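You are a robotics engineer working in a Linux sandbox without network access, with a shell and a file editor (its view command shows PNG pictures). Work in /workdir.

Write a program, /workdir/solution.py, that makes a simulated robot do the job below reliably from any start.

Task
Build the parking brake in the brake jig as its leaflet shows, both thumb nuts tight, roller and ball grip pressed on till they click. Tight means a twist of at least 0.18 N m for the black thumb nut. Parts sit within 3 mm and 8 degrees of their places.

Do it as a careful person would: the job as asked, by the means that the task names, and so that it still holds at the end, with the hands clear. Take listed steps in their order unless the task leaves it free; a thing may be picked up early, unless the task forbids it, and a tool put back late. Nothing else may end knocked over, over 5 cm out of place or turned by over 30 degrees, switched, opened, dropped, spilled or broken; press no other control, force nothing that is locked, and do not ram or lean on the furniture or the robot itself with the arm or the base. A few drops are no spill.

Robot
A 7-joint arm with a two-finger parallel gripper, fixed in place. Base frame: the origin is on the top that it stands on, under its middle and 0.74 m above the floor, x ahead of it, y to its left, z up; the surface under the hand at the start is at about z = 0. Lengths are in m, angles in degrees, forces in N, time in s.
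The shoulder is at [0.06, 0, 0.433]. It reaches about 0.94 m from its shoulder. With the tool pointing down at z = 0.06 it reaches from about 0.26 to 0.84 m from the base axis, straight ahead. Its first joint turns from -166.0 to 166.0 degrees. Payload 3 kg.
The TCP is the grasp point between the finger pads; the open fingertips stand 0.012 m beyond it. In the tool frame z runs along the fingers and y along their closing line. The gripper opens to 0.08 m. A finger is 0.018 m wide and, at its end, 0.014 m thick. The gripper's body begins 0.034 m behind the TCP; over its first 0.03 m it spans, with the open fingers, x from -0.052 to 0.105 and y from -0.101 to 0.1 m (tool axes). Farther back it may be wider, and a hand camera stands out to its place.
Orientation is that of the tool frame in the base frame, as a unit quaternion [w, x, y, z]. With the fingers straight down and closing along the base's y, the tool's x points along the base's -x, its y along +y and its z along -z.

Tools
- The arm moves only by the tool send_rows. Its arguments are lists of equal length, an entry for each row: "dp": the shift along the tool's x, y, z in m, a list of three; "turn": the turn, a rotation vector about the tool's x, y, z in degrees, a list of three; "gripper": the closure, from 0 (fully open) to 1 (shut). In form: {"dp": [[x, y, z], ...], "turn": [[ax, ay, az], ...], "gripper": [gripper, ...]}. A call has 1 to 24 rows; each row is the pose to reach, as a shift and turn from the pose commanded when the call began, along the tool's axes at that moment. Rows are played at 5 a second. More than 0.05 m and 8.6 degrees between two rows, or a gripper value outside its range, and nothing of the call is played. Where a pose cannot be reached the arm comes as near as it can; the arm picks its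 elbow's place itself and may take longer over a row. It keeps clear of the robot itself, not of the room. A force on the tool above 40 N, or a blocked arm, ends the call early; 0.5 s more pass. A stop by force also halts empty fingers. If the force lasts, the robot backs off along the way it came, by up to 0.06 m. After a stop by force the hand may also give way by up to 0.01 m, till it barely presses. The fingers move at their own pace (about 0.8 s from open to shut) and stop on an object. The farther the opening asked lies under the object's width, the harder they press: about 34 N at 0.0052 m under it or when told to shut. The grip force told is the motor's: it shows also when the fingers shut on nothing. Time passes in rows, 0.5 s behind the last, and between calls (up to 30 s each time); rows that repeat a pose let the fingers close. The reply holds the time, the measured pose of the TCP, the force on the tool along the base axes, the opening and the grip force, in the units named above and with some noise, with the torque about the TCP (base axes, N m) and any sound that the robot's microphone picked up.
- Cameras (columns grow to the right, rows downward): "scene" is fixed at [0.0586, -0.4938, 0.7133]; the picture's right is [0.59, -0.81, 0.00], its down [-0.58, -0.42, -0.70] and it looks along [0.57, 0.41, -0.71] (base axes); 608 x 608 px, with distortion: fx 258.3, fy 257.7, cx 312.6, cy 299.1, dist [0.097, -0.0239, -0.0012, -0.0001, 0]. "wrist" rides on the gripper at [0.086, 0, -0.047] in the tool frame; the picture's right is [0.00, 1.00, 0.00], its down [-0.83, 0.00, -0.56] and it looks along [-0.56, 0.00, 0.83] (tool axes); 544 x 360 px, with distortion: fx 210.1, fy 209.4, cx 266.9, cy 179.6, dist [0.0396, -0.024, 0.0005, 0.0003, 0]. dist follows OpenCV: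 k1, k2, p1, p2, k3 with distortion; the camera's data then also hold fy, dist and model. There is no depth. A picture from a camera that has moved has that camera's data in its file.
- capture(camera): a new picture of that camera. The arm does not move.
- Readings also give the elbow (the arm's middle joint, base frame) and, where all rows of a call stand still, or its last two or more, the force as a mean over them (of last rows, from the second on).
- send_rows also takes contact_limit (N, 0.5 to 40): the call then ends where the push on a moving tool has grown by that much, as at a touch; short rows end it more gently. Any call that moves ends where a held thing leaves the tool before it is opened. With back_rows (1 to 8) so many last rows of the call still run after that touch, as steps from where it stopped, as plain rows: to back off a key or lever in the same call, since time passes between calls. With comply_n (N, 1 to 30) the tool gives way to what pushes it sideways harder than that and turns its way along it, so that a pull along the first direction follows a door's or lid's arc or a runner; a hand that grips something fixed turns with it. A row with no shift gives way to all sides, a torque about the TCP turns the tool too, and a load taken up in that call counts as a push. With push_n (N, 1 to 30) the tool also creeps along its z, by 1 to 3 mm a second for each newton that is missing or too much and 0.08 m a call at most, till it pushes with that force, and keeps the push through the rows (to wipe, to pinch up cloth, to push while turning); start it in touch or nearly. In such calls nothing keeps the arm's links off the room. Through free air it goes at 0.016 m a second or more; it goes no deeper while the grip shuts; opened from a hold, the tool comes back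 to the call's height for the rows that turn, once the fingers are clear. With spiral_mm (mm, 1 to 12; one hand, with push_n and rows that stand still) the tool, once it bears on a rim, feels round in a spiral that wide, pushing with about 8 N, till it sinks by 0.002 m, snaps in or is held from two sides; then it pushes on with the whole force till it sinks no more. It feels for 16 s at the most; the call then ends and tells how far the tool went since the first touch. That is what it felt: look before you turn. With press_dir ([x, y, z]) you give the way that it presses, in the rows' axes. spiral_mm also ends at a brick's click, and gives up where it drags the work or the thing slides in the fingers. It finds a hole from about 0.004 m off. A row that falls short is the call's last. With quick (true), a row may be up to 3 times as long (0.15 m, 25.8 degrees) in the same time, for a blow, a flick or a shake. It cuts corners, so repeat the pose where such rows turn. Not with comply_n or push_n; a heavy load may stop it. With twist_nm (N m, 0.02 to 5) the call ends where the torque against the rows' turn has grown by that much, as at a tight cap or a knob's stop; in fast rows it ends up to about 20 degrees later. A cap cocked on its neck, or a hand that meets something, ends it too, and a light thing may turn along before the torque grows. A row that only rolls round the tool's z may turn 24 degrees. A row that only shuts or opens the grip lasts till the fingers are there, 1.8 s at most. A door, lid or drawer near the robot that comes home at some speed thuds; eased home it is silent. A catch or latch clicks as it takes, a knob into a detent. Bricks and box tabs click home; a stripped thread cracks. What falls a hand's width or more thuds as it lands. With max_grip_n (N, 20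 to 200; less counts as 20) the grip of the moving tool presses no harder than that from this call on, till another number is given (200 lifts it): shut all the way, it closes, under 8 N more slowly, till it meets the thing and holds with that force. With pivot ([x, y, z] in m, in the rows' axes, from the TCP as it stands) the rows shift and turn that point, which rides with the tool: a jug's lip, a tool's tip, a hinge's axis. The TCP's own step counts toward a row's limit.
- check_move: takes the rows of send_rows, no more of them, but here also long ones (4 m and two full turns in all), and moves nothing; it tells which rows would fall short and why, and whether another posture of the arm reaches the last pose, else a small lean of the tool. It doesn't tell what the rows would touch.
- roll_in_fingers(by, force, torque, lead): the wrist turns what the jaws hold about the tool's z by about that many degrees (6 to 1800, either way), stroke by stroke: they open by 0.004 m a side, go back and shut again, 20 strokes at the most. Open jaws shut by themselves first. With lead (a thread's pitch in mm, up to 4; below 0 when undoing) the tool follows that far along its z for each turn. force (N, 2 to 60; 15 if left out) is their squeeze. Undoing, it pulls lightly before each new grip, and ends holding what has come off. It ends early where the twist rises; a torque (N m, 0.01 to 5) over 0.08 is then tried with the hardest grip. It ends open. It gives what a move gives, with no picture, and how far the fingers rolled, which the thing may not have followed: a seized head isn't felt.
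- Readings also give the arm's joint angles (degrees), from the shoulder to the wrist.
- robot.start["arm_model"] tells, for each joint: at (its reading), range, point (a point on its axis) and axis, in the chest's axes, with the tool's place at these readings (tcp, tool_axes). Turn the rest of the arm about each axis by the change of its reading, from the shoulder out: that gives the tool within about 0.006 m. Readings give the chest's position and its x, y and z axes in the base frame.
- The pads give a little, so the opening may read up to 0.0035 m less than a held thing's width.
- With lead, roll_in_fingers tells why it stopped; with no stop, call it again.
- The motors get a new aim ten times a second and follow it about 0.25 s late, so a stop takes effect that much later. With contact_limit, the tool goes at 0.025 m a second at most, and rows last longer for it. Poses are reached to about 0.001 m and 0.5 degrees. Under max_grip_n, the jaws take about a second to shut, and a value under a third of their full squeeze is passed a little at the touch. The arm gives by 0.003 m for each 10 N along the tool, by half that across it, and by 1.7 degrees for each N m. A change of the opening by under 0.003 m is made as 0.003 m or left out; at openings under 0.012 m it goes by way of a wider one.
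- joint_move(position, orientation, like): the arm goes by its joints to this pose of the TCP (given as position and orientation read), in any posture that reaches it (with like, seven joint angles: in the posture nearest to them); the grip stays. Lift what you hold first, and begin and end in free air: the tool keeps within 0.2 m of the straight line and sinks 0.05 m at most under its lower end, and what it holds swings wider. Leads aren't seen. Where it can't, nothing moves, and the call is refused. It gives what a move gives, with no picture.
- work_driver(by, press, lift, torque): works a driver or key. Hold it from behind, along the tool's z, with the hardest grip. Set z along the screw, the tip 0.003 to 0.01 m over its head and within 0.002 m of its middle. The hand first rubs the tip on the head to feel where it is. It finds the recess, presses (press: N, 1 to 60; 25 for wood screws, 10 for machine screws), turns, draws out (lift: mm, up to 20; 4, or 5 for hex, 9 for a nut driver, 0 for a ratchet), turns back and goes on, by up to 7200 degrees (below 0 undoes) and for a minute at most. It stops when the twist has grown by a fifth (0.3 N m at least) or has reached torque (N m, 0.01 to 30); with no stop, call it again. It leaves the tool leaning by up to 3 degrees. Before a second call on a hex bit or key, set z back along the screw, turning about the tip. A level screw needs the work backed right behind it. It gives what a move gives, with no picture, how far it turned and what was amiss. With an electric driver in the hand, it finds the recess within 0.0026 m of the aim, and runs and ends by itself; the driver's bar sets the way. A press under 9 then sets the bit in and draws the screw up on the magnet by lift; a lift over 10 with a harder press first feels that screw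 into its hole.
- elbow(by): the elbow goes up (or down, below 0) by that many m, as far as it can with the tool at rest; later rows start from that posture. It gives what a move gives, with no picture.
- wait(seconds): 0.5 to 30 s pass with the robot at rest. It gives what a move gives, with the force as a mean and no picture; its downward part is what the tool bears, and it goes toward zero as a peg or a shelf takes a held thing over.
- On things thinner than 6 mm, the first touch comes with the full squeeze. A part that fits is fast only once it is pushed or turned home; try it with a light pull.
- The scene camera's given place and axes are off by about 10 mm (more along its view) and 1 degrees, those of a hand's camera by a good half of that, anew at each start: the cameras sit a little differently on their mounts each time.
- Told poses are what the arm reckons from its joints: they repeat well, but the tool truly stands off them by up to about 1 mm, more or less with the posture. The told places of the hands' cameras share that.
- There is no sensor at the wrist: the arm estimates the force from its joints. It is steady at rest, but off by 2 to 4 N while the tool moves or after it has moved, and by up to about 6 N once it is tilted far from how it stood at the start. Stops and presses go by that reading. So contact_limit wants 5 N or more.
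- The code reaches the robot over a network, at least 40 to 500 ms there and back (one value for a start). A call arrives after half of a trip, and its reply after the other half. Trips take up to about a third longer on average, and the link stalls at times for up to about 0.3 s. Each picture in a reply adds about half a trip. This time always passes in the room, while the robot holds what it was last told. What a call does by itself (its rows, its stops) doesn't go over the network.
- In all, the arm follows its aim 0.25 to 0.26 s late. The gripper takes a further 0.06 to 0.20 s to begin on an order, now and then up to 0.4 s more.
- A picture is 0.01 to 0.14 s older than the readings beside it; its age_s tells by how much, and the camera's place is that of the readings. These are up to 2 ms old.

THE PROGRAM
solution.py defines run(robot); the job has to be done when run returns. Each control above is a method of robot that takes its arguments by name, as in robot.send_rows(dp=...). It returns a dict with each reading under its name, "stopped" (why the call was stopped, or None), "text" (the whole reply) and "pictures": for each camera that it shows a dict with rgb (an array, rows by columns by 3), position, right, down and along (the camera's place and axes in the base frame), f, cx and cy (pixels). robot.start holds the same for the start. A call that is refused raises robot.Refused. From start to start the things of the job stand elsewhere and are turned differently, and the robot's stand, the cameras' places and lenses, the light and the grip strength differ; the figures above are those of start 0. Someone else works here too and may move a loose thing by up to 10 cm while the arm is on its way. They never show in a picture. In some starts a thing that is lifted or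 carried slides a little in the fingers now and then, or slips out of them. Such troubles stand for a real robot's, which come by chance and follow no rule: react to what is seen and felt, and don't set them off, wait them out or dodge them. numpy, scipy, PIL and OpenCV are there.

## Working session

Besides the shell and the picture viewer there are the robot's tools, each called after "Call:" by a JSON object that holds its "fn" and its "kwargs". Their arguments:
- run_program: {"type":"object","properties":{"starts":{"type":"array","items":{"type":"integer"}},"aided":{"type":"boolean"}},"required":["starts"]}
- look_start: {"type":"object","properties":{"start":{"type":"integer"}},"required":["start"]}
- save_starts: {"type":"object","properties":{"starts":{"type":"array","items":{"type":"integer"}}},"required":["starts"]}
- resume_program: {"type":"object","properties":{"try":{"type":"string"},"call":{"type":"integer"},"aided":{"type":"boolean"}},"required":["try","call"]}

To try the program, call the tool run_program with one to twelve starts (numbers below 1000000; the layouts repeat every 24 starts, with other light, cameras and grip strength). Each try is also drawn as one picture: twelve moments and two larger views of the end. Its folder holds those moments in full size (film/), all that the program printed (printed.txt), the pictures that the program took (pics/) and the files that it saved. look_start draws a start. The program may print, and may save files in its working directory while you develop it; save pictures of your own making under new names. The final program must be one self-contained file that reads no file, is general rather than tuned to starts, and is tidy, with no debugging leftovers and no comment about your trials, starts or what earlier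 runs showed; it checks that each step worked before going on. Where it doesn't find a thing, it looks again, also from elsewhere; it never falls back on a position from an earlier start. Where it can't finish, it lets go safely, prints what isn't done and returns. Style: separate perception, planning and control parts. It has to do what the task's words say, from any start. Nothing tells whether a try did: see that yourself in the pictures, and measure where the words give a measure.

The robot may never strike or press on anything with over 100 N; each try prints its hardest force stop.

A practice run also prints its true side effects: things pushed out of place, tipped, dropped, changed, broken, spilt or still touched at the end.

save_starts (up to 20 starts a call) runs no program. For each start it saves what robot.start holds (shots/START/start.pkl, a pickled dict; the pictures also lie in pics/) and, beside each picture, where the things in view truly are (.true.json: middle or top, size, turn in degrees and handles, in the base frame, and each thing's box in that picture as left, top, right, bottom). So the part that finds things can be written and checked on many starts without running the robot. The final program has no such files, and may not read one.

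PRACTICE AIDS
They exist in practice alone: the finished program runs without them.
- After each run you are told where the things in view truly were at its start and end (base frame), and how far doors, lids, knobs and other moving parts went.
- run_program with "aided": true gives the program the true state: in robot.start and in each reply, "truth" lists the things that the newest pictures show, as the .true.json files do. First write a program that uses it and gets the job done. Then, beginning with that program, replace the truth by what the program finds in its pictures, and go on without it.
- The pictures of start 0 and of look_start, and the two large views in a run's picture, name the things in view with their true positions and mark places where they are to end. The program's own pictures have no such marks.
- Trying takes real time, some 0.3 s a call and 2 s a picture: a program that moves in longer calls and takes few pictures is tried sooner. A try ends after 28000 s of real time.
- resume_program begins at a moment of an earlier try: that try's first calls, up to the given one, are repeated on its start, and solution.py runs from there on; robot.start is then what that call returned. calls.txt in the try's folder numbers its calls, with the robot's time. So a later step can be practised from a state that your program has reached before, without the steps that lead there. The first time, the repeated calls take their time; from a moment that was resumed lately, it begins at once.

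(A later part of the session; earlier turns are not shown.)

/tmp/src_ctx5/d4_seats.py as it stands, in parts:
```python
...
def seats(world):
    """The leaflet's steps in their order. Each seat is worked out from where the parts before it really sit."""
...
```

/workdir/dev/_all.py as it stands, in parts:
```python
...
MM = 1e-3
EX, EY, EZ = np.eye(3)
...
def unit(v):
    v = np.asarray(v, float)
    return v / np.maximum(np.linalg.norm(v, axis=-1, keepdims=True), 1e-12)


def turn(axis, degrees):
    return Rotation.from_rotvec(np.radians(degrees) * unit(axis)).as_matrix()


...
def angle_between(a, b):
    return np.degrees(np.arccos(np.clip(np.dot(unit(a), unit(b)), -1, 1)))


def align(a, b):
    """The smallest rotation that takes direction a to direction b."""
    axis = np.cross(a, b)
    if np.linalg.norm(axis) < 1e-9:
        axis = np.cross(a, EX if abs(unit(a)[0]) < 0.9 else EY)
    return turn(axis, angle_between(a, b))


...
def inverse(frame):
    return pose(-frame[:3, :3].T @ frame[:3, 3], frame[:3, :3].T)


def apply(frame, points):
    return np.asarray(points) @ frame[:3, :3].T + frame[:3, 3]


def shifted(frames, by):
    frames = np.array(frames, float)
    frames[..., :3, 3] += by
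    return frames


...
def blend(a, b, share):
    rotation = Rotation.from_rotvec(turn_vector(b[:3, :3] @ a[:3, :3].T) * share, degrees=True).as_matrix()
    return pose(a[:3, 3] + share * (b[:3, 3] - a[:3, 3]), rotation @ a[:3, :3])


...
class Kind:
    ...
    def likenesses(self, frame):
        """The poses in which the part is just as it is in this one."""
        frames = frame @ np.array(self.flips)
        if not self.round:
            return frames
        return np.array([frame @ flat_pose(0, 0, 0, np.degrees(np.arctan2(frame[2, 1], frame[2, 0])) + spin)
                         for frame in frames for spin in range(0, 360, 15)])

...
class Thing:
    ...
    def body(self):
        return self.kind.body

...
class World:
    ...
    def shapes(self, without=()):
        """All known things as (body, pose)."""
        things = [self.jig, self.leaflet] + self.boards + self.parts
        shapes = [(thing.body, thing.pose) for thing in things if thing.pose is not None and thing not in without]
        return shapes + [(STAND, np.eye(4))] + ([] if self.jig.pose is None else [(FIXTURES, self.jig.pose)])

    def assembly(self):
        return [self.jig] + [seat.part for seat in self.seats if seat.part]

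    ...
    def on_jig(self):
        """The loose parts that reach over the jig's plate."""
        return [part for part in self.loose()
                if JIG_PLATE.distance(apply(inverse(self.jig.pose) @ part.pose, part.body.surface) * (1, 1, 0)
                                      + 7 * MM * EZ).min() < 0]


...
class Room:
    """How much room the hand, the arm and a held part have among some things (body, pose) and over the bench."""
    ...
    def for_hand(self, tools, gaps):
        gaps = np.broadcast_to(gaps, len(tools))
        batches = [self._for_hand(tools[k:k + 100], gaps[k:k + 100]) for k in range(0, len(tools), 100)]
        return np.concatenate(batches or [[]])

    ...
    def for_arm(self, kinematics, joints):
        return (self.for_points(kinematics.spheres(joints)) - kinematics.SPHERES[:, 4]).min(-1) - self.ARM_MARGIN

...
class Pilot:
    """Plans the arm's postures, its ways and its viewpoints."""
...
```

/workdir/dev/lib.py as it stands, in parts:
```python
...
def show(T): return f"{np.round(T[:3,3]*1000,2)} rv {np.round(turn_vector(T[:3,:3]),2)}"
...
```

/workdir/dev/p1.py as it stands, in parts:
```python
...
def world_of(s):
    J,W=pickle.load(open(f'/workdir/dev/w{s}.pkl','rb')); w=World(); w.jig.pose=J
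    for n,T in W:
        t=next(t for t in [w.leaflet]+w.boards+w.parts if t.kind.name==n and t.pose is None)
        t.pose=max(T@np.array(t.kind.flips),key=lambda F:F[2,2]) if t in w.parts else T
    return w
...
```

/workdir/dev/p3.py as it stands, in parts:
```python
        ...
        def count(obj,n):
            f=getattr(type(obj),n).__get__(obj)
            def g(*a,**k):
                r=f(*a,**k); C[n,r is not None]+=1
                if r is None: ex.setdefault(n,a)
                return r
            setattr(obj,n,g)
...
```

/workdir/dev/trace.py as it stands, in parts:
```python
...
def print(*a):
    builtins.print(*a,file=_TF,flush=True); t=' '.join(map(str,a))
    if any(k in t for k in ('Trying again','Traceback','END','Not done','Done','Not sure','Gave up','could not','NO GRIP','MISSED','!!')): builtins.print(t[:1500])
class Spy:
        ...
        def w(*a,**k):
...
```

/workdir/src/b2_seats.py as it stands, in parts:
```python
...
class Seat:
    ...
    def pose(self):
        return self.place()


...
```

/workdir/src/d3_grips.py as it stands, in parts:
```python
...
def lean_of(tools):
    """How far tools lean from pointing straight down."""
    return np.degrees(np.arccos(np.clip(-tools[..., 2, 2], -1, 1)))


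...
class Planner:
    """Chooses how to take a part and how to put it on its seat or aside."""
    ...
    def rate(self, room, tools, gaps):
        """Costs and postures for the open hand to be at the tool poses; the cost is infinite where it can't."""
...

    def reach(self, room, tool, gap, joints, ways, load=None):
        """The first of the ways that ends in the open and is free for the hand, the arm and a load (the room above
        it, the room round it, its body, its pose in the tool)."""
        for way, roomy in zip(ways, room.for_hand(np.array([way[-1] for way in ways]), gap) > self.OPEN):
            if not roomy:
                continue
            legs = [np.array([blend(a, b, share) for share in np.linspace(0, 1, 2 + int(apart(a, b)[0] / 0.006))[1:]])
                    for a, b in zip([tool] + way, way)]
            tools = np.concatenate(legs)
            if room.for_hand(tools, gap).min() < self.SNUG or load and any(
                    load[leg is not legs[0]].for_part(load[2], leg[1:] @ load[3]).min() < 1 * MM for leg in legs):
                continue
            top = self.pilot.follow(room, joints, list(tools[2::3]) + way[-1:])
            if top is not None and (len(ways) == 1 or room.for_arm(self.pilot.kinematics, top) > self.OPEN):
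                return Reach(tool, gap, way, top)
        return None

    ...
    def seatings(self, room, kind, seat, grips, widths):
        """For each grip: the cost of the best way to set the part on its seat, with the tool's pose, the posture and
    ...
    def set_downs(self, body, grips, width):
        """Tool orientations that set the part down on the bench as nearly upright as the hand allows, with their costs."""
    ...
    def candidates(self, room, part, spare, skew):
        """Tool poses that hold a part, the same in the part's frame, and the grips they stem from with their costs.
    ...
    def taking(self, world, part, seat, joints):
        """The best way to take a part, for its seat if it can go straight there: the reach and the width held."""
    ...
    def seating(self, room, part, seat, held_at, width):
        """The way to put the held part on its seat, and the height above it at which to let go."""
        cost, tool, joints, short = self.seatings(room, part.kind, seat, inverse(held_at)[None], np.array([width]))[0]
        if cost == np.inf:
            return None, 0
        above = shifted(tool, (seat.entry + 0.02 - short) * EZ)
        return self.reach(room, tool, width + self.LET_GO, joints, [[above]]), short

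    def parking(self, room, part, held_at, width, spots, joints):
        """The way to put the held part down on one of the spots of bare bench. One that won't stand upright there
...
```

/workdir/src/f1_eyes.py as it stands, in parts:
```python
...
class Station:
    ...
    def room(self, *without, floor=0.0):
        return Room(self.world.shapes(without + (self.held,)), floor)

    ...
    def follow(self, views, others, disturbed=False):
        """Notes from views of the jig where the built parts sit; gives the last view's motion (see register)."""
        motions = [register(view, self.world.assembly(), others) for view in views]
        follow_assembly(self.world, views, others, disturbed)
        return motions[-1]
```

```bash
cd /workdir; grep -vE "view off|in hand|sight|saw " runs/021_start12/trace.txt | cut -c1-250; cat /tmp/p1.txt
```

```text
#678 t1327 cpu5 build_in thumb nut
  #678 t1327 cpu5 take thumb nut thumb nut
    grip lean 0 ways 1 w 25.6 cost 0.2 q[ 59.  37.   1. 128.  -2.  15. -52.]
  #699 t1372 cpu8 put_on thumb nut
    #708 send_rows {'contact_limit': 7} p[412.9 289.9  76. ] F[-0.2 -0.4  1.1] M[-0.07 -0.11  0.16] gap25.4 turn: [210.0, -210.0] / stopped in row 7: touch's line, as far along as the tool got
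    slide_on True off [-0.66  0.01  7.2 ] F[-0.2 -0.4  1.1]
  #708 t1383 cpu8 screw_on 
    #709 roll_in_fingers {'by': 1800.0, 'torque': 0.25, 'lead': 1.25} p[412.2 289.3  72.5] F[ 0.6 -0.3 -1.6] M[-0.14 -0.07  0.29] gap40.4 mean force: [0.73, -0.18, -1.58] / fingers rolled: 1090.0 / strokes: 7
    #710 roll_in_fingers {'by': 1504.8705453889809, 'torque': 0.25, 'lead': 1.25} p[412.8 289.   69.6] F[ 0.   0.3 -0.4] M[-0.04 -0.19  0.19] gap39.9 mean force: [0.07, 0.36, -0.46] / fingers rolled: 900.0 / strokes: 6
    #711 roll_in_fingers {'by': 669.6705453889809, 'torque': 0.25, 'lead': 1.25} p[413.6 290.8  68.7] F[ 2.  -0.3 -1.1] M[-0.04  0.17  0.08] gap38.7 mean force: [1.64, -0.65, -1.01] / fingers rolled: 286.0 / strokes: 4 / stopped: the twist at the wri
    #712 roll_in_fingers {'by': 300, 'torque': 0.3, 'force': 60} p[413.1 290.4  68.7] F[1.7 0.8 0. ] M[-0.03  0.24  0.24] gap38.7 mean force: [1.73, 0.81, -0.05] / fingers rolled: 30.0 / strokes: 2 / stopped: the twist at the wrist rose to the torque
      sits thumb nut True share 0.37 shown 2.0 [-0.03  0.   -0.61] rv[ 0.  0. -0.]
    built thumb nut [0. 0. 0.] rv[0. 0. 0.] err[0.81 0.86 0.33] tilt 0/0
#720 t1573 cpu9 build_in thumb nut
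  #720 t1573 cpu9 take thumb nut thumb nut
    grip lean 0 ways 1 w 25.6 cost 0.1 q[ 21.  66.   1.  67.  -2.  47. -80.]
  #741 t1613 cpu10 put_on thumb nut
    #749 send_rows {'contact_limit': 7} p[469.  289.1  75.3] F[1.4 0.6 0.4] M[-0.02  0.11  0.11] gap24.8 turn: [210.0, -210.0] / stopped in row 6: touch's line, as far along as the tool got
    slide_on True off [-0.07 -0.41  7.28] F[1.4 0.6 0.4]
  #749 t1624 cpu11 screw_on 
    #750 roll_in_fingers {'by': 1800.0, 'torque': 0.25, 'lead': 1.25} p[469.  289.   70.7] F[ 0.7 -0.4 -0.7] M[ 0.1  -0.03  0.21] gap38.9 mean force: [0.8, -0.25, -0.61] / fingers rolled: 1090.0 / strokes: 7
    #751 roll_in_fingers {'by': 1209.629556224087, 'torque': 0.25, 'lead': 1.25} p[468.4 289.5  67. ] F[ 1.4 -0.8  0. ] M[0.16 0.07 0.21] gap38.9 mean force: [1.48, -0.92, -0.14] / fingers rolled: 900.0 / strokes: 6
    #752 roll_in_fingers {'by': 450.0, 'torque': 0.25, 'lead': 0} p[468. 289.  67.] F[ 0.7  0.6 -0.9] M[-0.01 -0.17  0.24] gap38.9 mean force: [0.74, 0.83, -0.94] / fingers rolled: 220.0 / strokes: 4 / stopped: the twist at the wrist rose to the torq
    #753 roll_in_fingers {'by': 300, 'torque': 0.3, 'force': 60} p[467.9 289.1  66.8] F[ 0.4 -0.5 -1.4] M[ 0.16 -0.05  0.12] gap38.7 mean force: [0.57, -0.41, -1.43] / fingers rolled: 23.0 / strokes: 2 / stopped: the twist at the wrist rose to the to
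      sits thumb nut True share 0.33 shown 2.0 [ 0.01  0.01 -0.45] rv[-0. -0.  0.]
    built thumb nut [0. 0. 0.] rv[0. 0. 0.] err[1.85 0.7  0.31] tilt 0/0
#760 t1809 cpu11 build_in roller
  #760 t1809 cpu11 take roller roller
    grip lean 0 ways 1 w 22.0 cost 17.2 q[ 19.  30.   0. 147.  -0.   3.   2.]
  #787 t1856 cpu15 put_on roller
  #787 t1856 cpu15 put_aside 
    #792 send_rows {'contact_limit': 7} p[494.3  19.   24.6] F[0.8 1.2 2.2] M[ 0.11  0.26 -0.09] gap20.9 turn: [360.0, -280.0] / stopped in row 10: touch's line, as far along as the tool got
#794 t1871 cpu16 build_in roller
  #794 t1871 cpu16 take roller roller
    grip lean 46 ways 1 w 22.0 cost 8.4 q[-29.  42.  18. 121.  25.  54.  26.]
  #823 t1923 cpu18 put_on roller
  #823 t1923 cpu18 put_aside 
    #828 send_rows {'contact_limit': 7} p[505.   22.9  37.6] F[ 1.  -2.9 -0.9] M[0.39 0.29 0.14] gap21.1 turn: [310.0, -90.0] / stopped in row 10: touch's line, as far along as the tool got
#830 t1941 cpu19 build_in roller
  #830 t1941 cpu19 take roller roller
    grip lean 0 ways 1 w 22.0 cost 0.2 q[  8.  30.   1. 139.  -1.  11. -57.]
  #851 t1988 cpu26 put_on roller
    #861 send_rows {'contact_limit': 7} p[480.6 218.1  69. ] F[0.4 0.1 0.9] M[ 0.05 -0.2   0.13] gap21.3 turn: [160.0, -260.0] / stopped in row 3: touch's line, as far along as the tool got
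    slide_on True off [0.31 0.   2.31] F[0.4 0.1 0.9]
  #861 t2004 cpu27 press_on 
    #862 send_rows {'contact_limit': 18} p[480.9 217.9  67.7] F[ 1.9 -0.5  0.8] M[ 0.02 -0.13 -0.04] gap21.2 turn: [160.0, -260.0] / heard: snap / stopped in row 10: touch's line, as far along as the tool got
      sits roller True share 0.52 shown 2.0 [-0.    0.02  0.56] rv[0. 0. 0.]
    built roller [0. 0. 0.] rv[0. 0. 0.] err[ 1.7   0.79 -0.59] tilt 0/0
#869 t2019 cpu27 build_in ball grip
  #869 t2019 cpu27 take ball grip ball grip
    grip lean 18 ways 1 w 31.4 cost 17.6 q[ 56.  57. -13.  90. -13.  26. -49.]
  #891 t2060 cpu30 put_on ball grip
  #891 t2060 cpu30 put_aside 
#900 t2076 cpu30 build_in ball grip
  #900 t2076 cpu30 take ball grip ball grip
    grip lean 51 ways 1 w 31.4 cost 8.0 q[  2.  50.   1. 101.   2.  80.   2.]
  #921 t2114 cpu34 put_on ball grip
  #921 t2114 cpu34 put_aside 
    #926 send_rows {'contact_limit': 7} p[502.1  24.2  24.6] F[ 1.8 -0.9  0. ] M[ 0.04 -0.06  0.28] gap30.3 turn: [310.0, -90.0] / stopped in row 10: touch's line, as far along as the tool got
#928 t2131 cpu34 build_in ball grip
  #928 t2131 cpu34 take ball grip ball grip
    grip lean 0 ways 1 w 31.4 cost 0.2 q[ 10.  30.   0. 143.  -0.   7. -82.]
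  #949 t2173 cpu39 put_on ball grip
    #958 send_rows {'contact_limit': 7} p[339.9 351.7  60.3] F[0.1 0.1 0.5] M[ 0.16 -0.18  0.02] gap29.3 turn: [170.0, -260.0] / stopped in row 13: touch's line, as far along as the tool got
    slide_on True off [0.47 0.65 1.24] F[0.1 0.1 0.5]
  #958 t2187 cpu40 press_on 
    #959 send_rows {'contact_limit': 18} p[340.1 351.8  59. ] F[ 1.   0.  -1.9] M[ 0.08 -0.05  0.05] gap29.3 turn: [170.0, -260.0] / heard: snap / stopped in row 9: touch's line, as far along as the tool got
      sits ball grip True share 0.83 shown 2.0 [-0.04 -0.02  0.09] rv[ 0. -0.  0.]
    built ball grip [0. 0. 0.] rv[0. 0. 0.] err[ 0.69 -0.57 -0.96] tilt 0/0
#967 t2200 cpu40 look_over 
      sits mount True share 0.37 shown 1.1 [0.55 1.36 0.3 ] rv[ 0.5  0.  -2.2]
      sits lever True share 0.48 shown 1.4 [ 0.33 -0.81  0.41] rv[-5.3  0.2 -0.8]
      sits shoe arm True share 0.53 shown 0.8 [-0.19 -0.19  0.8 ] rv[-0.   1.   0.2]
      sits link True share 0.71 shown 1.6 [-0.38 -0.02  0.44] rv[0.2 0.1 0.5]
      sits cover True share 0.52 shown 1.8 [ 0.11  0.27 -0.61] rv[ 0.6 -0.4 -0.5]
      sits thumb nut True share 0.51 shown 3.0 [ 0.01 -0.01 -0.68] rv[ 0.  0. -0.]
      sits thumb nut True share 0.37 shown 3.0 [ 0.02  0.01 -0.43] rv[0. 0. 0.]
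      sits roller True share 0.55 shown 3.0 [-0.03 -0.01 -0.02] rv[ 0. -0.  0.]
      sits ball grip True share 0.77 shown 3.0 [ 0.01  0.01 -0.27] rv[-0.  0. -0.]
Done: the brake is built.
END 977 t 2217.3
!! cpu 41
24(0): bush(0>P0 t0) roll(50>P40 t0) thum(0>P0 t0) | moun[0>0 c1.0] bush[0>0 c0.3] bush[0>0 c0.6] leve[5>0 c0.4] shoe(0>P0 t0) shoe arm:NOPARK link(30w2>P20 t10) link(10>P0 t10) link(10>P0 t10) link(10>P0 t10) coll[20w2>20 c3.5] coll[10>10s4 c1.9] cove(34>P25 t5) cove[0>0 c1.1] thum[0>0 c0.4] thum[0>0 c1.1] roll[10>10 c2.0] ball(11>P0 t70) ball(52>P28 t2) ball[0>0 c0.2] t62
25(1): roll(5>P0 t90) | moun[0>0 c1.0] bush[0>0 c0.2] bush[0>0 c0.5] leve[5>0 c0.3] shoe[11>0 c1.1] link(40w2>P25 t15) link(0>P0 t0) link(0>P0 t0) link(0>P0 t0) coll[20>20 c3.2] coll[10>10 c1.6] cove(50>P25 t25) cove[0>0 c0.9] thum[0>0 c0.6] thum[0>0 c0.5] roll(50>P40 t0) roll[10>10 c1.4] ball(17>P25 t65) ball(52>P28 t2) ball[0>0 c0.2] t66
26(2): leve(0>P0 t0) bush(0>P0 t0) bush(0>P0 t0) thum(0>P0 t0) | moun[TW8>0 c11.0] bush[0>0 c0.3] bush[0>0 c1.2] leve[0>0 c0.6] shoe(13w2>P28 t2) shoe[0>0 c0.9] link(0>P0 t0) link(0>P0 t0) link(0>P0 t0) link(0>P0 t0) coll[0>0 c0.3] coll[0>0 c1.4] cove[4>0 c0.8] thum[0>0 c0.3] thum(41w2>P40 t1) thum[0>0 c0.3] roll(21>P62 t8) roll[0>0 c0.4] ball(30>P60 t0) ball[0>0 c0.3] t81
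27(3): ball(52>P28 t2) bush(0>P0 t0) bush(0>P0 t0) | moun[0>0 c1.0] bush[0>0 c0.2] bush[0>0 c0.2] leve[10>0 c0.5] shoe(52>P28 t2) shoe[0>0 c0.9] link(0>P0 t0) link(0>P0 t0) link(0>P0 t0) link(0>P0 t0) coll[0>0 c0.3] coll[0>0 c1.2] cove[4>0 c0.7] thum[0>0 c0.2] thum(10>P10 t0) thum[0>0 c0.2] roll(19>P62 t8) roll[0>0 c0.3] ball[0>0 c0.1] t68
28(4): thum(0>P0 t0) shoe(10>P0 t0) | moun[9>0 c0.8] bush[0>0 c0.3] bush[0>0 c0.3] leve[0>0 c3.3] shoe[0>0 c1.1] link(40w2>P25 t15) link(0>P0 t0) link(0>P0 t0) link(0>P0 t0) coll[20>20 c3.4] coll[10>10 c1.6] cove(48>P40 t5) cove[0>0 c0.8] thum(20>P20 t0) thum[0>0 c0.2] thum[0>0 c0.4] roll(41>P41 t90) roll(50>P40 t0) roll[10>10 c1.4] ball(32>P51 t11) ball[0>0 c0.2] t82
29(5): bush(20>P20 t0) shoe(20>P20 t0) | moun[15w2>0 c1.2] bush(0>P0 t0) bush(0>P0 t0) bush(0>P0 t0) bush(0>P0 t0) bush[0>0 c1.9] lever:NOPARK shoe arm:NOPARK link(0>P25 t25) link(0>P0 t0) link(0>P0 t0) link(0>P0 t0) coll[10>10 c1.5] coll[10>10 c2.9] cove[6>0 c1.8] thum(30>P30 t0) thum[0>0 c1.5] thum(20>P20 t0) thum[0>0 c1.0] roll(48>P40 t0) roll[10>10 c1.8] ball(31>P50 t0) ball[0>0 c0.7] t69
30(6): bush(0>P0 t0) roll(0>P0 t90) | moun[10>10 c2.8] bush[0>0 c0.7] bush[0>0 c0.5] leve[17>10 c2.0] shoe[0w2>0 c0.6] link(0>P25 t25) link(0>P0 t0) link(0>P0 t0) link(0>P0 t0) coll[0>0 c0.2] coll[10>10 c2.1] cove[0>0 c0.7] thum(10>P10 t0) thum[0>0 c0.2] thum[0>0 c0.2] roll(50>P40 t0) roll[0>0 c0.3] ball(31>P50 t0) ball[0>0 c0.2] t61
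31(7): roll(TW49>P40 t0) shoe(0>P0 t0) | moun[0>0 c1.0] bush[10>10 c1.2] bush[0>0 c0.3] leve[0>0 c0.3] shoe[0>0 c1.4] link(30w2>P20 t10) link(10>P0 t10) link(10>P0 t10) link(10>P0 t10) coll(30>P28 t2) coll[0>0 c0.6] coll[10>10 c1.9] cove[16w2>20 c4.3] thum(26>P20 t50) thum(20>P20 t50) thum(20>P20 t50) thum(20>P20 t50) thum[0>0 c0.3] roll[0>0 c1.1] ball(10w2>P0 t70) ball(52>P28 t2) ball[0>0 c0.2] t54
32(8): roll(29>P60 t0) thum(10>P10 t0) shoe(8>P10 t0) | moun[0>0 c0.9] bush(30>P30 t0) bush[0>0 c0.2] bush[0>0 c0.9] leve[0w2>0 c0.8] shoe[0>0 c0.8] link(0>P25 t25) link(0>P0 t0) link(0>P0 t0) link(0>P0 t0) coll[0>0 c0.3] coll[0>0 c0.7] cove[9>0 c0.8] thum[0>0 c0.2] thum[0>0 c0.2] roll[0>0 c0.2] ball(20>P29 t71) ball(52>P28 t2) ball[0>0 c0.1] t58
33(9): bush(0>P0 t0) thum(0>P0 t0) shoe(0>P0 t0) | moun[0>0 c1.0] bush[0>0 c0.3] bush[0>0 c0.8] leve[5>0 c0.4] shoe[0w3>0 c1.1] link(30w2>P20 t10) link(0>P0 t0) link(0>P0 t0) link(0>P0 t0) coll(30w2>P28 t2) coll[0>0 c0.4] coll[20>20 c4.8] cove(50w2>P40 t10) cove[0>0 c0.9] thum[0>0 c0.2] thum[0>0 c1.0] roll(20>P0 t90) roll(30>P60 t0) roll[0>0 c1.1] ball(6>P20 t70) ball(32>P50 t0) ball[0>0 c0.3] t57
34(10): bush(0>P0 t0) thum(10>P10 t0) shoe(17>P20 t0) | moun[10w2>0 c1.5] bush[0>0 c0.3] bush(5>P0 t0) bush[0>0 c0.6] leve[0>0 c0.5] shoe arm:NOPARK link(40w2>P25 t15) link(10>P0 t10) link(10>P0 t10) link(10>P0 t10) coll[20w3>20 c6.0] coll[10w2>10s2 c2.6] cove(33>P25 t5) cove[0>0 c1.1] thum(10>P10 t0) thum[0>0 c0.3] thum[0>0 c0.7] roll(39>P42 t8) roll[10>10 c2.0] ball(15>P17 t78) ball(52>P28 t2) ball[0>0 c0.2] t58
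35(11): bush(10>P10 t0) bush(0>P0 t0) roll(19>P62 t8) shoe(13>P0 t0) | moun[0>0 c1.0] bush[0>0 c0.3] bush[0>0 c0.4] leve[0w2>0 c0.5] shoe[0>0 c0.8] link(0>P20 t20) link(0>P0 t0) link(0>P0 t0) link(0>P0 t0) coll[0>0 c0.3] collar:NOPARK cove[4>0 c0.7] thum[0>0 c0.3] thum(20w2>P20 t0) thum[0>0 c0.2] roll[0>0 c0.3] ball(31w2>P25 t94) ball(52>P28 t2) ball[0>0 c0.2] t63
36(12): shoe(0>P0 t0) | moun[0>0 c1.0] bush[0>0 c0.3] bush[0>0 c0.3] leve(39w2>P25 t5) leve[0>0 c0.9] shoe[0>0 c0.7] link(0>P20 t20) link(0>P0 t0) link(0>P0 t0) link(0>P0 t0) coll[0>0 c0.3] coll[0>0 c0.7] cove[4>0 c0.7] thum[0>0 c0.3] thum[0>0 c0.2] roll(30>P60 t0) roll[0>0 c0.3] ball(19>P0 t70) ball(52>P28 t2) ball[0>0 c0.2] t68
37(13): ball(18>P25 t85) bush(0>P0 t0) thum(0>P0 t0) | moun[10>10 c4.0] bush(30>P30 t0) bush[0>0 c0.2] bush[0>0 c0.5] leve[5>0 c0.3] shoe[0>0 c0.7] link(0>P0 t0) link(0>P0 t0) link(0>P0 t0) link(0>P0 t0) coll[0>0 c0.3] collar:NOPARK cove[5>0 c1.0] thum[0>0 c0.1] thum[0>0 c0.2] roll(0>P0 t90) roll(50>P40 t0) roll[0>0 c0.3] ball(52>P28 t2) ball[0>0 c0.1] t68
38(14): thum(0>P0 t0) | moun[0>0 c0.9] bush[0>0 c0.3] bush(37>P37 t0) bush[0>0 c0.4] leve[0>0 c0.4] shoe[0>0 c2.9] link(0>P0 t0) link(0>P0 t0) link(0>P0 t0) link(0>P0 t0) coll[0>0 c0.3] coll[0>0 c1.2] cove[0>0 c0.7] thum[0>0 c0.3] thum[0>0 c0.3] roll(18>P20 t90) roll(50>P40 t0) roll[0>0 c0.3] ball(11>P0 t70) ball(52>P28 t2) ball[0>0 c0.3] t65
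39(15): ball(24>P25 t75) bush(0>P0 t0) roll(21>P62 t8) thum(0>P0 t0) | moun[0>0 c0.9] bush[0>0 c0.4] bush(24>P10 t0) bush[0>0 c0.4] leve[0>0 c0.3] shoe[0>0 c3.1] link(36w2>P20 t15) link(0>P0 t0) link(0>P0 t0) link(0>P0 t0) coll(50w2>P25 t25) coll(20>P25 t135) coll(30>P28 t148) coll(50>P28 t168) coll[20>20 c3.4] cover:NOGRIP thum[0>0 c0.1] thum[0>0 c0.4] roll[10w3>10 c1.4] ball(32>P50 t0) ball[0>0 c0.3] t92
40(16): ball(TW52w3>P28 t2) bush(0>P0 t0) | moun[0>0 c1.0] bush[0>0 c0.5] bush(0>P0 t0) bush(0>P0 t0) bush[0>0 c1.0] leve[1>0 c0.6] shoe[6>10 c1.8] link(30>P20 t10) link(10>P0 t10) link(10>P0 t10) link(10>P0 t10) coll(30w2>P28 t2) coll[10w2>10 c1.1] coll[20>20s2 c3.5] cove[9>9s4 c11.8] thum[0>0 c1.3] thum(30>P28 t2) thum[0>0 c1.8] roll(TW25>P0 t90) roll(50>P40 t0) roll[10w2>10 c6.5] ball[0w2>0 c0.3] t73
41(17): thum(10>P10 t0) thum(0>P0 t0) shoe(18>P0 t0) | moun[0>0 c0.9] bush[0>0 c0.2] bush[0>0 c0.3] leve[19w2>10 c2.2] shoe[0>0 c1.1] link(30w2>P0 t30) link(0>P0 t0) link(0>P0 t0) link(0>P0 t0) coll[20>20 c3.4] coll[10>10 c1.9] cove[24>20s2 c6.8] thum[0>0 c0.2] thum[0>0 c0.4] roll(0>P0 t90) roll(50>P40 t0) roll(10>P10 t0) roll(10>P10 t0) ball(43w2>P40 t0) ball[0>0 c0.2] t73
```

View /workdir/runs/021_start12/film.png

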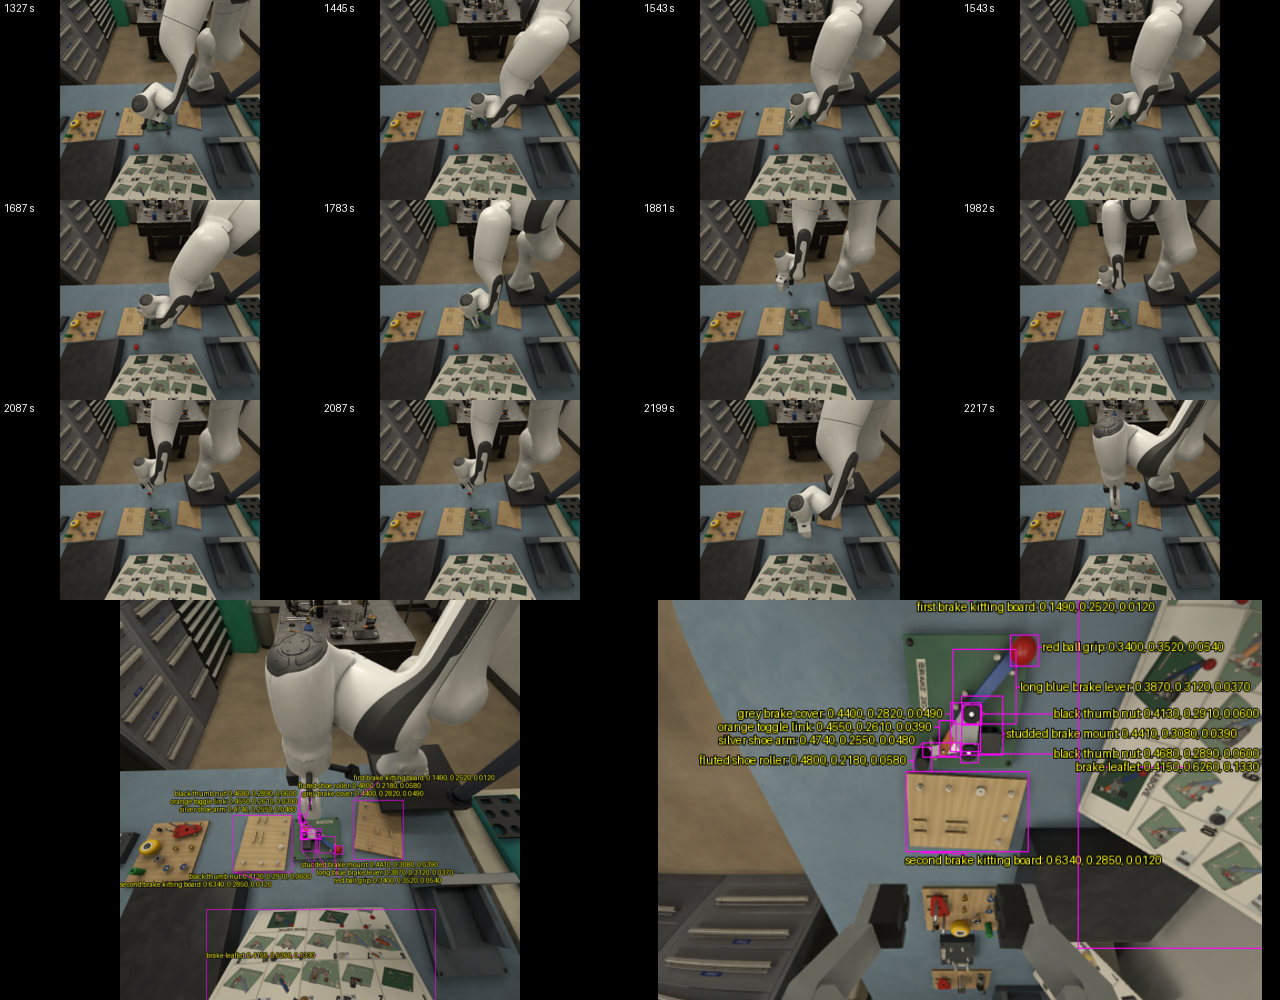

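```bash
cd /workdir && pkill -f p1.py
python3 - <<'E'
def sub(p,a,b):
    s=open(p).read(); assert s.count(a)>=1,(p,a); open(p,'w').write(s.replace(a,b,1))
sub('src/d3_grips.py','''    def reach(self, room, tool, gap, joints, ways, load=None):
        """The first of the ways that ends in the open and is free for the hand, the arm and a load (the room above
        it, the room round it, its body, its pose in the tool)."""
        for way, roomy in zip(ways, room.for_hand(np.array([way[-1] for way in ways]), gap) > self.OPEN):''','''    def reach(self, room, tool, gap, joints, ways, load=None, berth=OPEN):
        """The first of the ways that ends with this berth and is free for the hand, the arm and a load (the room
        above it, the room round it, its body, its pose in the tool)."""
        for way, roomy in zip(ways, room.for_hand(np.array([way[-1] for way in ways]), gap) > berth):''')
sub('src/d3_grips.py',"if top is not None and (len(ways) == 1 or room.for_arm(self.pilot.kinematics, top) > self.OPEN):","if top is not None and room.for_arm(self.pilot.kinematics, top) > berth:")
sub('src/d3_grips.py','''        above = shifted(tool, (seat.entry + 0.02 - short) * EZ)
        return self.reach(room, tool, width + self.LET_GO, joints, [[above]]), short
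''','''        ways = [[shifted(tool, (seat.entry + rise - short) * EZ)] for rise in (0.02, 0.03, 0.045, 0.012)]
        reaches = (self.reach(room, tool, width + self.LET_GO, joints, ways, berth=berth) for berth in (self.OPEN, 0))
        return next(filter(None, reaches), None), short
''')
E
cd dev; export OMP_NUM_THREADS=1; (python3 p1.py 24 25 26 27 28 29 30 31 32 33 34 35 > /tmp/p1a.txt 2>&1 &) ; sleep 2; timeout 570 python3 p1.py 36 37 38 39 40 41 42 43 44 45 46 47 > /tmp/p1b.txt 2>&1; cat /tmp/p1a.txt /tmp/p1b.txt | python3 -c "
import sys,re
for l in sys.stdin: print(re.sub(r' \w+\[\d+>0 c[01]\.\d\]','.',l.rstrip()))"
```

```text
24(0): bush(0>P0 t0) roll(50>P40 t0) thum(0>P0 t0) |.... shoe[0>0 c2.0] link(30w2>P20 t10) link[10>10 c2.1] coll[20w2>20 c3.5] coll[10>10s4 c1.9] cove(34>P25 t5)... roll[10>10 c2.0] ball(11>P0 t70) ball(52>P28 t2). t63
25(1): roll(5>P0 t90) |..... link(40w2>P25 t15). coll[20>20 c3.2] coll[10>10 c1.6] cove(50>P25 t25)... roll(50>P40 t0) roll[10>10 c1.4] ball(17>P25 t65) ball(52>P28 t2). t62
26(2): leve(0>P0 t0) bush(0>P0 t0) bush(0>P0 t0) thum(0>P0 t0) | moun[TW8>0 c11.0]... shoe(13w2>P28 t2)...... thum(41w2>P40 t1). roll(21>P62 t8). ball(30>P60 t0). t80
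27(3): ball(52>P28 t2) bush(0>P0 t0) bush(0>P0 t0) |.... shoe(52>P28 t2)...... thum(10>P10 t0). roll(19>P62 t8).. t63
28(4): thum(0>P0 t0) shoe(10>P0 t0) |... leve[0>0 c3.3]. link(40w2>P25 t15). coll[20>20 c3.4] coll[10>10 c1.6] cove(48>P40 t5). thum(20>P20 t0).. roll(41>P41 t90) roll(50>P40 t0) roll[10>10 c1.4] ball(32>P51 t11). t76
29(5): bush(20>P20 t0) shoe(20>P20 t0) | moun[15w2>0 c1.2].... link[0>0 c2.6] coll[10>10 c1.5] coll[10>10 c2.9]. thum(30>P30 t0). thum(20>P20 t0). roll(48>P40 t0) roll[10>10 c1.8] ball(31>P50 t0). t67
30(6): bush(0>P0 t0) roll(0>P0 t90) | moun[10>10 c2.8].. leve[17>10 c2.0] shoe[0w2>0 c0.6].. coll[10>10 c2.1]. thum(10>P10 t0).. roll(50>P40 t0). ball(31>P50 t0). t63
31(7): roll(TW49>P40 t0) shoe(0>P0 t0) |. bush[10>10 c1.2]... link(30w2>P20 t10) link[10>10 c2.1] coll(30>P28 t2). coll[10>10 c1.9] cove[16w2>20 c4.3] thum(26>P20 t50) thum(20>P20 t50) thum(20>P20 t50) thum(20>P20 t50).. ball(10w2>P0 t70) ball(52>P28 t2). t57
36(12): shoe(0>P0 t0) |... leve(39w2>P25 t5)........ roll(30>P60 t0). ball(19>P0 t70) ball(52>P28 t2). t65
37(13): ball(18>P25 t85) bush(0>P0 t0) thum(0>P0 t0) | moun[10>10 c4.0] bush(30>P30 t0)...... collar:NOPARK... roll(0>P0 t90) roll(50>P40 t0). ball(52>P28 t2). t63
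38(14): thum(0>P0 t0) |.. bush(37>P37 t0).. shoe[0>0 c2.9]...... roll(18>P20 t90) roll(50>P40 t0). ball(11>P0 t70) ball(52>P28 t2). t65
39(15): ball(24>P25 t75) bush(0>P0 t0) roll(21>P62 t8) thum(0>P0 t0) |.. bush(24>P10 t0).. shoe[0>0 c3.1] link(36w2>P20 t15). coll(50w2>P25 t25) coll(20>P25 t135) coll(30>P28 t148) coll(50>P28 t168) coll[20>20 c3.4] cover:NOGRIP.. roll[10w3>10 c1.4] ball(32>P50 t0). t94
40(16): ball(TW52w3>P28 t2) bush(0>P0 t0) |.... shoe[6>10 c1.8] link(30>P20 t10) link[10>10 c2.4] coll(30w2>P28 t2) coll[10w2>10 c1.1] coll[20>20s2 c3.5] cove[9>9s4 c11.8]. thum(30>P28 t2). roll(TW25>P0 t90) roll(50>P40 t0) roll[10w2>10 c6.5] ball[0w2>0 c0.3] t70
41(17): thum(10>P10 t0) thum(0>P0 t0) shoe(18>P0 t0) |... leve[19w2>10 c2.2]. link(30w2>P0 t30). coll[20>20 c3.4] coll[10>10 c1.9] cove[24>20s2 c6.8].. roll(0>P0 t90) roll(50>P40 t0) roll[10>10 c1.4] ball(43w2>P40 t0). t68
42(18): leve(9>P0 t0) bush(0>P0 t0) thum(0>P0 t0) |........... roll(5>P0 t90) roll(50>P40 t0). ball(31>P50 t0). t60
43(19): thum(0>P0 t0) |. bush[10>10 c1.2]. leve[22>16 c12.1]..... thum[0w2>0 c0.2]. roll(51>P40 t0). ball(21>P0 t90) ball(52>P28 t2). t64
```

```bash
cd /workdir/dev; export OMP_NUM_THREADS=1; cat > p6.py <<'E'
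from p1 import *
s=31; w=world_of(s); st=pickle.load(open(f'/workdir/shots/{s%24}/start.pkl','rb')); pilot=Pilot(st); PL=Planner(pilot); q=np.array(st['joint angles'])
for name in sys.argv[1:]:
  p=[p for p in w.parts if p.name.startswith(name)][0]
  for yaw in (0,90):
    R=turn(EZ,yaw)@turn(EY,90); p.pose=pose(apply(w.jig.pose,(0,-.24,0))-R@p.body.centre,R); p.pose[2,3]-=apply(p.pose,p.body.corners)[:,2].min()
    room=Room(w.shapes()); grips=PL.grips[p.name]
    tools,frames,index,costs=PL.candidates(room,p,9*MM,False); wd=grips.widths[index]
    here,post=PL.rate(room,tools,wd+9*MM); sd,axes=PL.set_downs(p.body,frames,wd.max())
    ups=frames[:,2,:3]; pitch=np.degrees(np.arctan2(ups[:,0],-ups[:,2])); tilt=np.degrees(np.arccos(np.clip(np.sum(axes[:,2]*ups,1),-1,1)))
    print(p.name,p.centre*1000); seen=set()
    for k in np.argsort(costs+here+sd):
        key=round(pitch[k]),round(lean_of(tools[k]))
        if key in seen or not np.isfinite(costs[k]+here[k]+sd[k]) or len(seen)>7: continue
        seen.add(key); print(f'  pitch {pitch[k]:.0f} lean {lean_of(tools[k]):.0f} z {tools[k,2,3]*1000:.1f} grip {costs[k]:.1f} here {here[k]:.1f} down {sd[k]:.1f} tilt {tilt[k]:.0f}')
E
python3 p6.py thumb collar bush; cat /tmp/p1a.txt /tmp/p1b.txt | grep -E "^(3[2-5]|4[4-7])" | python3 -c "
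import sys,re
for l in sys.stdin: print(re.sub(r' \w+\[\d+>0 c[01]\.\d\]','.',l.rstrip()))"
```

```text
thumb nut [ 45.13 281.12  12.83]
thumb nut [ 45.13 281.12  12.83]
  pitch 60 lean 30 z 17.2 grip 0.0 here 0.6 down 6.6 tilt 10
  pitch 70 lean 20 z 15.7 grip 0.0 here 0.4 down 10.2 tilt 45
  pitch 80 lean 10 z 15.8 grip 0.0 here 0.3 down 10.5 tilt 55
  pitch 90 lean 0 z 15.8 grip 0.0 here 0.4 down 10.9 tilt 65
  pitch 80 lean 18 z 22.3 grip 0.5 here 0.6 down 10.5 tilt 55
  pitch 90 lean 15 z 20.6 grip 0.1 here 0.6 down 10.9 tilt 65
  pitch 70 lean 25 z 22.8 grip 1.1 here 0.7 down 10.2 tilt 45
collar [ 45.13 281.12   8.92]
collar [ 45.13 281.12   8.92]
bush [ 45.13 281.12  10.03]
bush [ 45.13 281.12  10.03]
  pitch -60 lean 30 z 17.8 grip 2.1 here 1.7 down 10.0 tilt 40
  pitch 80 lean 10 z 17.9 grip 2.1 here 1.5 down 10.6 tilt 55
  pitch 90 lean 0 z 15.0 grip 2.0 here 1.7 down 10.8 tilt 90
  pitch 90 lean 15 z 20.7 grip 2.5 here 1.9 down 10.8 tilt 90
  pitch 80 lean 18 z 21.4 grip 3.0 here 1.9 down 10.6 tilt 55
32(8): roll(29>P60 t0) thum(10>P10 t0) shoe(8>P10 t0) |. bush(30>P30 t0).. leve[0w2>0 c0.8]........ ball(20>P29 t71) ball(52>P28 t2). t63
```

```bash
cd /workdir/dev; export OMP_NUM_THREADS=1; sed -i 's/s=31;/s=36;/; s/apply(w.jig.pose,(0,-.24,0))/np.array((.5,0,0))/; s/for yaw in (0,90)/for yaw in (0,90,180)/; s/len(seen)>7/len(seen)>3/' p6.py; python3 p6.py thumb collar bush
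```

```text
thumb nut [500.     0.    12.83]
  pitch -40 lean 50 z 18.0 grip 0.4 here 1.2 down 2.7 tilt 5
  pitch 60 lean 30 z 17.2 grip 0.0 here 0.6 down 6.6 tilt 10
  pitch -50 lean 40 z 18.2 grip 0.1 here 0.8 down 9.0 tilt 15
  pitch -70 lean 20 z 15.7 grip 0.0 here 0.2 down 10.1 tilt 50
thumb nut [500.     0.    12.83]
  pitch -40 lean 50 z 18.0 grip 0.4 here 1.6 down 2.7 tilt 5
  pitch 60 lean 30 z 17.2 grip 0.0 here 0.8 down 6.6 tilt 10
  pitch -50 lean 40 z 18.2 grip 0.1 here 1.1 down 9.0 tilt 15
  pitch -70 lean 20 z 15.7 grip 0.0 here 0.4 down 10.1 tilt 50
thumb nut [500.     0.    12.83]
  pitch 80 lean 10 z 15.8 grip 0.0 here 0.0 down 10.5 tilt 55
  pitch -80 lean 10 z 15.8 grip 0.0 here 0.2 down 10.5 tilt 52
  pitch 90 lean 0 z 15.8 grip 0.0 here 0.0 down 10.9 tilt 65
  pitch -90 lean 0 z 15.8 grip 0.0 here 0.1 down 10.9 tilt 62
collar [500.     0.     8.92]
collar [500.     0.     8.92]
  pitch -40 lean 50 z 16.0 grip 0.7 here 1.6 down 6.5 tilt 12
  pitch -70 lean 20 z 15.5 grip 0.1 here 0.4 down 10.0 tilt 42
  pitch -60 lean 30 z 15.9 grip 0.1 here 0.7 down 9.7 tilt 32
  pitch 70 lean 20 z 15.5 grip 0.1 here 0.4 down 10.0 tilt 45
collar [500.     0.     8.92]
bush [500.     0.    10.03]
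  pitch -60 lean 30 z 17.8 grip 2.1 here 1.6 down 10.0 tilt 40
  pitch -70 lean 20 z 17.5 grip 2.1 here 1.4 down 10.3 tilt 50
  pitch -50 lean 40 z 17.7 grip 2.2 here 2.0 down 9.6 tilt 30
  pitch -80 lean 10 z 16.9 grip 2.1 here 1.2 down 10.6 tilt 60
bush [500.     0.    10.03]
  pitch -40 lean 50 z 15.8 grip 1.2 here 2.0 down 2.6 tilt 5
  pitch 60 lean 30 z 18.7 grip 1.2 here 1.8 down 6.5 tilt 10
  pitch -50 lean 40 z 16.9 grip 1.0 here 1.8 down 8.9 tilt 15
  pitch -80 lean 10 z 16.9 grip 2.1 here 0.1 down 10.6 tilt 60
bush [500.     0.    10.03]
  pitch 80 lean 10 z 17.9 grip 2.1 here 1.2 down 10.6 tilt 55
  pitch 90 lean 0 z 15.0 grip 2.0 here 1.2 down 10.8 tilt 90
  pitch -80 lean 10 z 16.9 grip 2.1 here 1.4 down 10.6 tilt 60
  pitch -90 lean 0 z 15.0 grip 2.0 here 1.3 down 10.8 tilt 90
```

```bash
cd /workdir/dev; export OMP_NUM_THREADS=1; cat > p7.py <<'E'
from p1 import *
s=int(sys.argv[1]); w=world_of(s); st=pickle.load(open(f'/workdir/shots/{s%24}/start.pkl','rb')); pilot=Pilot(st); PL=Planner(pilot); q=np.array(st['joint angles'])
g=np.stack(np.meshgrid(np.arange(-.45,.45,.02),np.arange(-.33,-.13,.02)),-1).reshape(-1,2); spots=apply(w.jig.pose,np.c_[g,0*g[:,0]]); spots[:,2]=0
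if s==31:
  p=max([p for p in w.parts if p.name=='thumb nut'],key=lambda p:angle_between(p.pose[:3,2],EZ))
  for it in range(3):
    print('nut',p.centre*1000,p.pose[:3,2]); r,wd=PL.taking(w,p,None,q); H=inverse(r.tool)@p.pose; room=Room(w.shapes([p])); print(lean_of(r.tool),r.cost,r.joints)
    r2=PL.parking(room,p,H,wd,spots,r.joints); p.pose=r2.tool@H; print('parked',p.centre*1000,p.pose[:3,2])
    c=p.centre; d=unit(p.pose[:3,2]*(1,1,0)); R=align(p.pose[:3,2],d)@p.pose[:3,:3]; p.pose=pose(c-R@p.body.centre,R); p.pose[2,3]-=apply(p.pose,p.body.corners)[:,2].min()
else:
  for seat in w.seats[:7]:
    p=next((p for p in w.parts if p.kind.name==seat.name and p not in w.assembly())); p.pose,seat.part=seat.pose,p
  seat=w.seats[7]; p=next((p for p in w.parts if p.kind.name==seat.name and p not in w.assembly()))
  r,wd=PL.taking(w,p,seat,q); H=inverse(r.tool)@p.pose; room=Room(w.shapes([p])); print(lean_of(r.tool),r.cost,r.joints,show(H))
  c,tool,j,short=PL.seatings(room,p.kind,seat,inverse(H)[None],np.array([wd]))[0]; print(c,j,short,show(tool))
  print(room.for_hand(np.array([shifted(tool,z*MM*EZ) for z in range(0,70,3)]),wd+PL.LET_GO)*1000); print(PL.seating(room,p,seat,H,wd))
  print(pilot.follow(room,j,[shifted(tool,z*MM*EZ) for z in range(0,70,18)]))
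  print(pilot.follow(room,r.joints,[blend(pilot.kinematics.tool(r.joints),r.way[-1],x) for x in (.3,.6,1)]))
  print(PL.parking(room,p,H,wd,spots,r.joints))
E
python3 p7.py 31; python3 p7.py 37
```

```text
nut [328.76 -29.13  13.71] [ 0.16 -0.99 -0.02]
25.8532770765479 19.396509230011183 [-67.2   39.3   24.15 168.31 -30.93 -17.45  60.8 ]
parked [-44.88 491.11  10.89] [-0.66  0.38  0.64]
nut [-44.88 491.11  12.79] [-0.87  0.5   0.  ]
50.000000000000014 10.932440256622115 [ 92.35  55.39  23.6   95.3  -45.54  85.57  -9.25]
parked [-44.88 491.11   8.3 ] [-0.04 -0.08  1.  ]
nut [-44.88 491.11  12.79] [-0.5  -0.87 -0.  ]
3.52019892386405e-06 17.23920866323035 [  95.67   38.38    2.46  127.33   -6.14   14.4  -136.45]
parked [-44.88 491.11  12.06] [-0.76  0.44  0.47]
0.0 6.348135006037161 [-34.46  47.07  -0.28 101.1    0.39  31.83 -16.  ] [-0.   -0.   13.35] rv [-32.83 176.98   0.  ]Traceback (most recent call last):
  File "/workdir/dev/p7.py", line 15, in <module>
    c,tool,j,short=PL.seatings(room,p.kind,seat,inverse(H)[None],np.array([wd]))[0]; print(c,j,short,show(tool))
                                                                                                     ~~~~^^^^^^
  File "/workdir/dev/lib.py", line 9, in show
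    def show(T): return f"{np.round(T[:3,3]*1000,2)} rv {np.round(turn_vector(T[:3,:3]),2)}"
                                    ~^^^^^^
TypeError: 'NoneType' object is not subscriptable
```

```bash
cd /workdir/dev; export OMP_NUM_THREADS=1; cat > p7.py <<'E'
from p1 import *
s=int(sys.argv[1]); w=world_of(s); st=pickle.load(open(f'/workdir/shots/{s%24}/start.pkl','rb')); pilot=Pilot(st); PL=Planner(pilot); q=np.array(st['joint angles'])
g=np.stack(np.meshgrid(np.arange(-.45,.45,.02),np.arange(-.33,-.13,.02)),-1).reshape(-1,2); spots=apply(w.jig.pose,np.c_[g,0*g[:,0]]); spots[:,2]=0
for seat in w.seats[:7]:
    p=next((p for p in w.parts if p.kind.name==seat.name and p not in w.assembly())); p.pose,seat.part=seat.pose,p
for p in w.on_jig(): print('on jig',p.name); p.pose=None
seat=w.seats[7]; p=next((p for p in w.parts if p.kind.name==seat.name and p not in w.assembly()))
r,wd=PL.taking(w,p,seat,q); H=inverse(r.tool)@p.pose; room=Room(w.shapes([p])); print(lean_of(r.tool),r.cost,r.joints,show(H))
tools=p.kind.likenesses(seat.pose)[::2]@inverse(H); tools=tools[lean_of(tools)<25]
print(room.for_hand(tools,wd+5*MM)*1000); print(PL.rate(room,tools,wd+5*MM)[0])
print(pilot.follow(room,r.joints,[blend(pilot.kinematics.tool(r.joints),r.way[-1],x) for x in (.3,.6,1)]))
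print(PL.parking(room,p,H,wd,spots,r.joints))
E
python3 p7.py 37;  cat /tmp/p1a.txt /tmp/p1b.txt | grep -E "^(3[2-5]|4[4-7])" | python3 -c "
import sys,re
for l in sys.stdin: print(re.sub(r' \w+\[\d+>0 c[01]\.\d\]','.',l.rstrip()))"
```

```text
on jig ball grip
on jig thumb nut
0.0 0.4052019067478452 [-34.46  47.2   -0.28 101.04   0.39  31.76 -16.  ] [ 0.   -0.   12.35] rv [  32.83 -176.98   -0.  ]
[-0.03 -0.2  -3.03 -6.88 -5.72 -6.86 -0.03 -0.2  -3.03 -6.88 -5.72 -6.86]
[inf inf inf inf inf inf inf inf inf inf inf inf]
[-35.9   42.44  -0.26 113.37   0.42  24.2  -17.5 ]
None
32(8): roll(29>P60 t0) thum(10>P10 t0) shoe(8>P10 t0) |. bush(30>P30 t0).. leve[0w2>0 c0.8]........ ball(20>P29 t71) ball(52>P28 t2). t63
33(9): bush(0>P0 t0) thum(0>P0 t0) shoe(0>P0 t0) |.... shoe[0w3>0 c1.1] link(30w2>P20 t10). coll(30w2>P28 t2). coll[20>20 c4.8] cove(50w2>P40 t10)... roll(20>P0 t90) roll(30>P60 t0). ball(6>P20 t70) ball(32>P50 t0). t65
```

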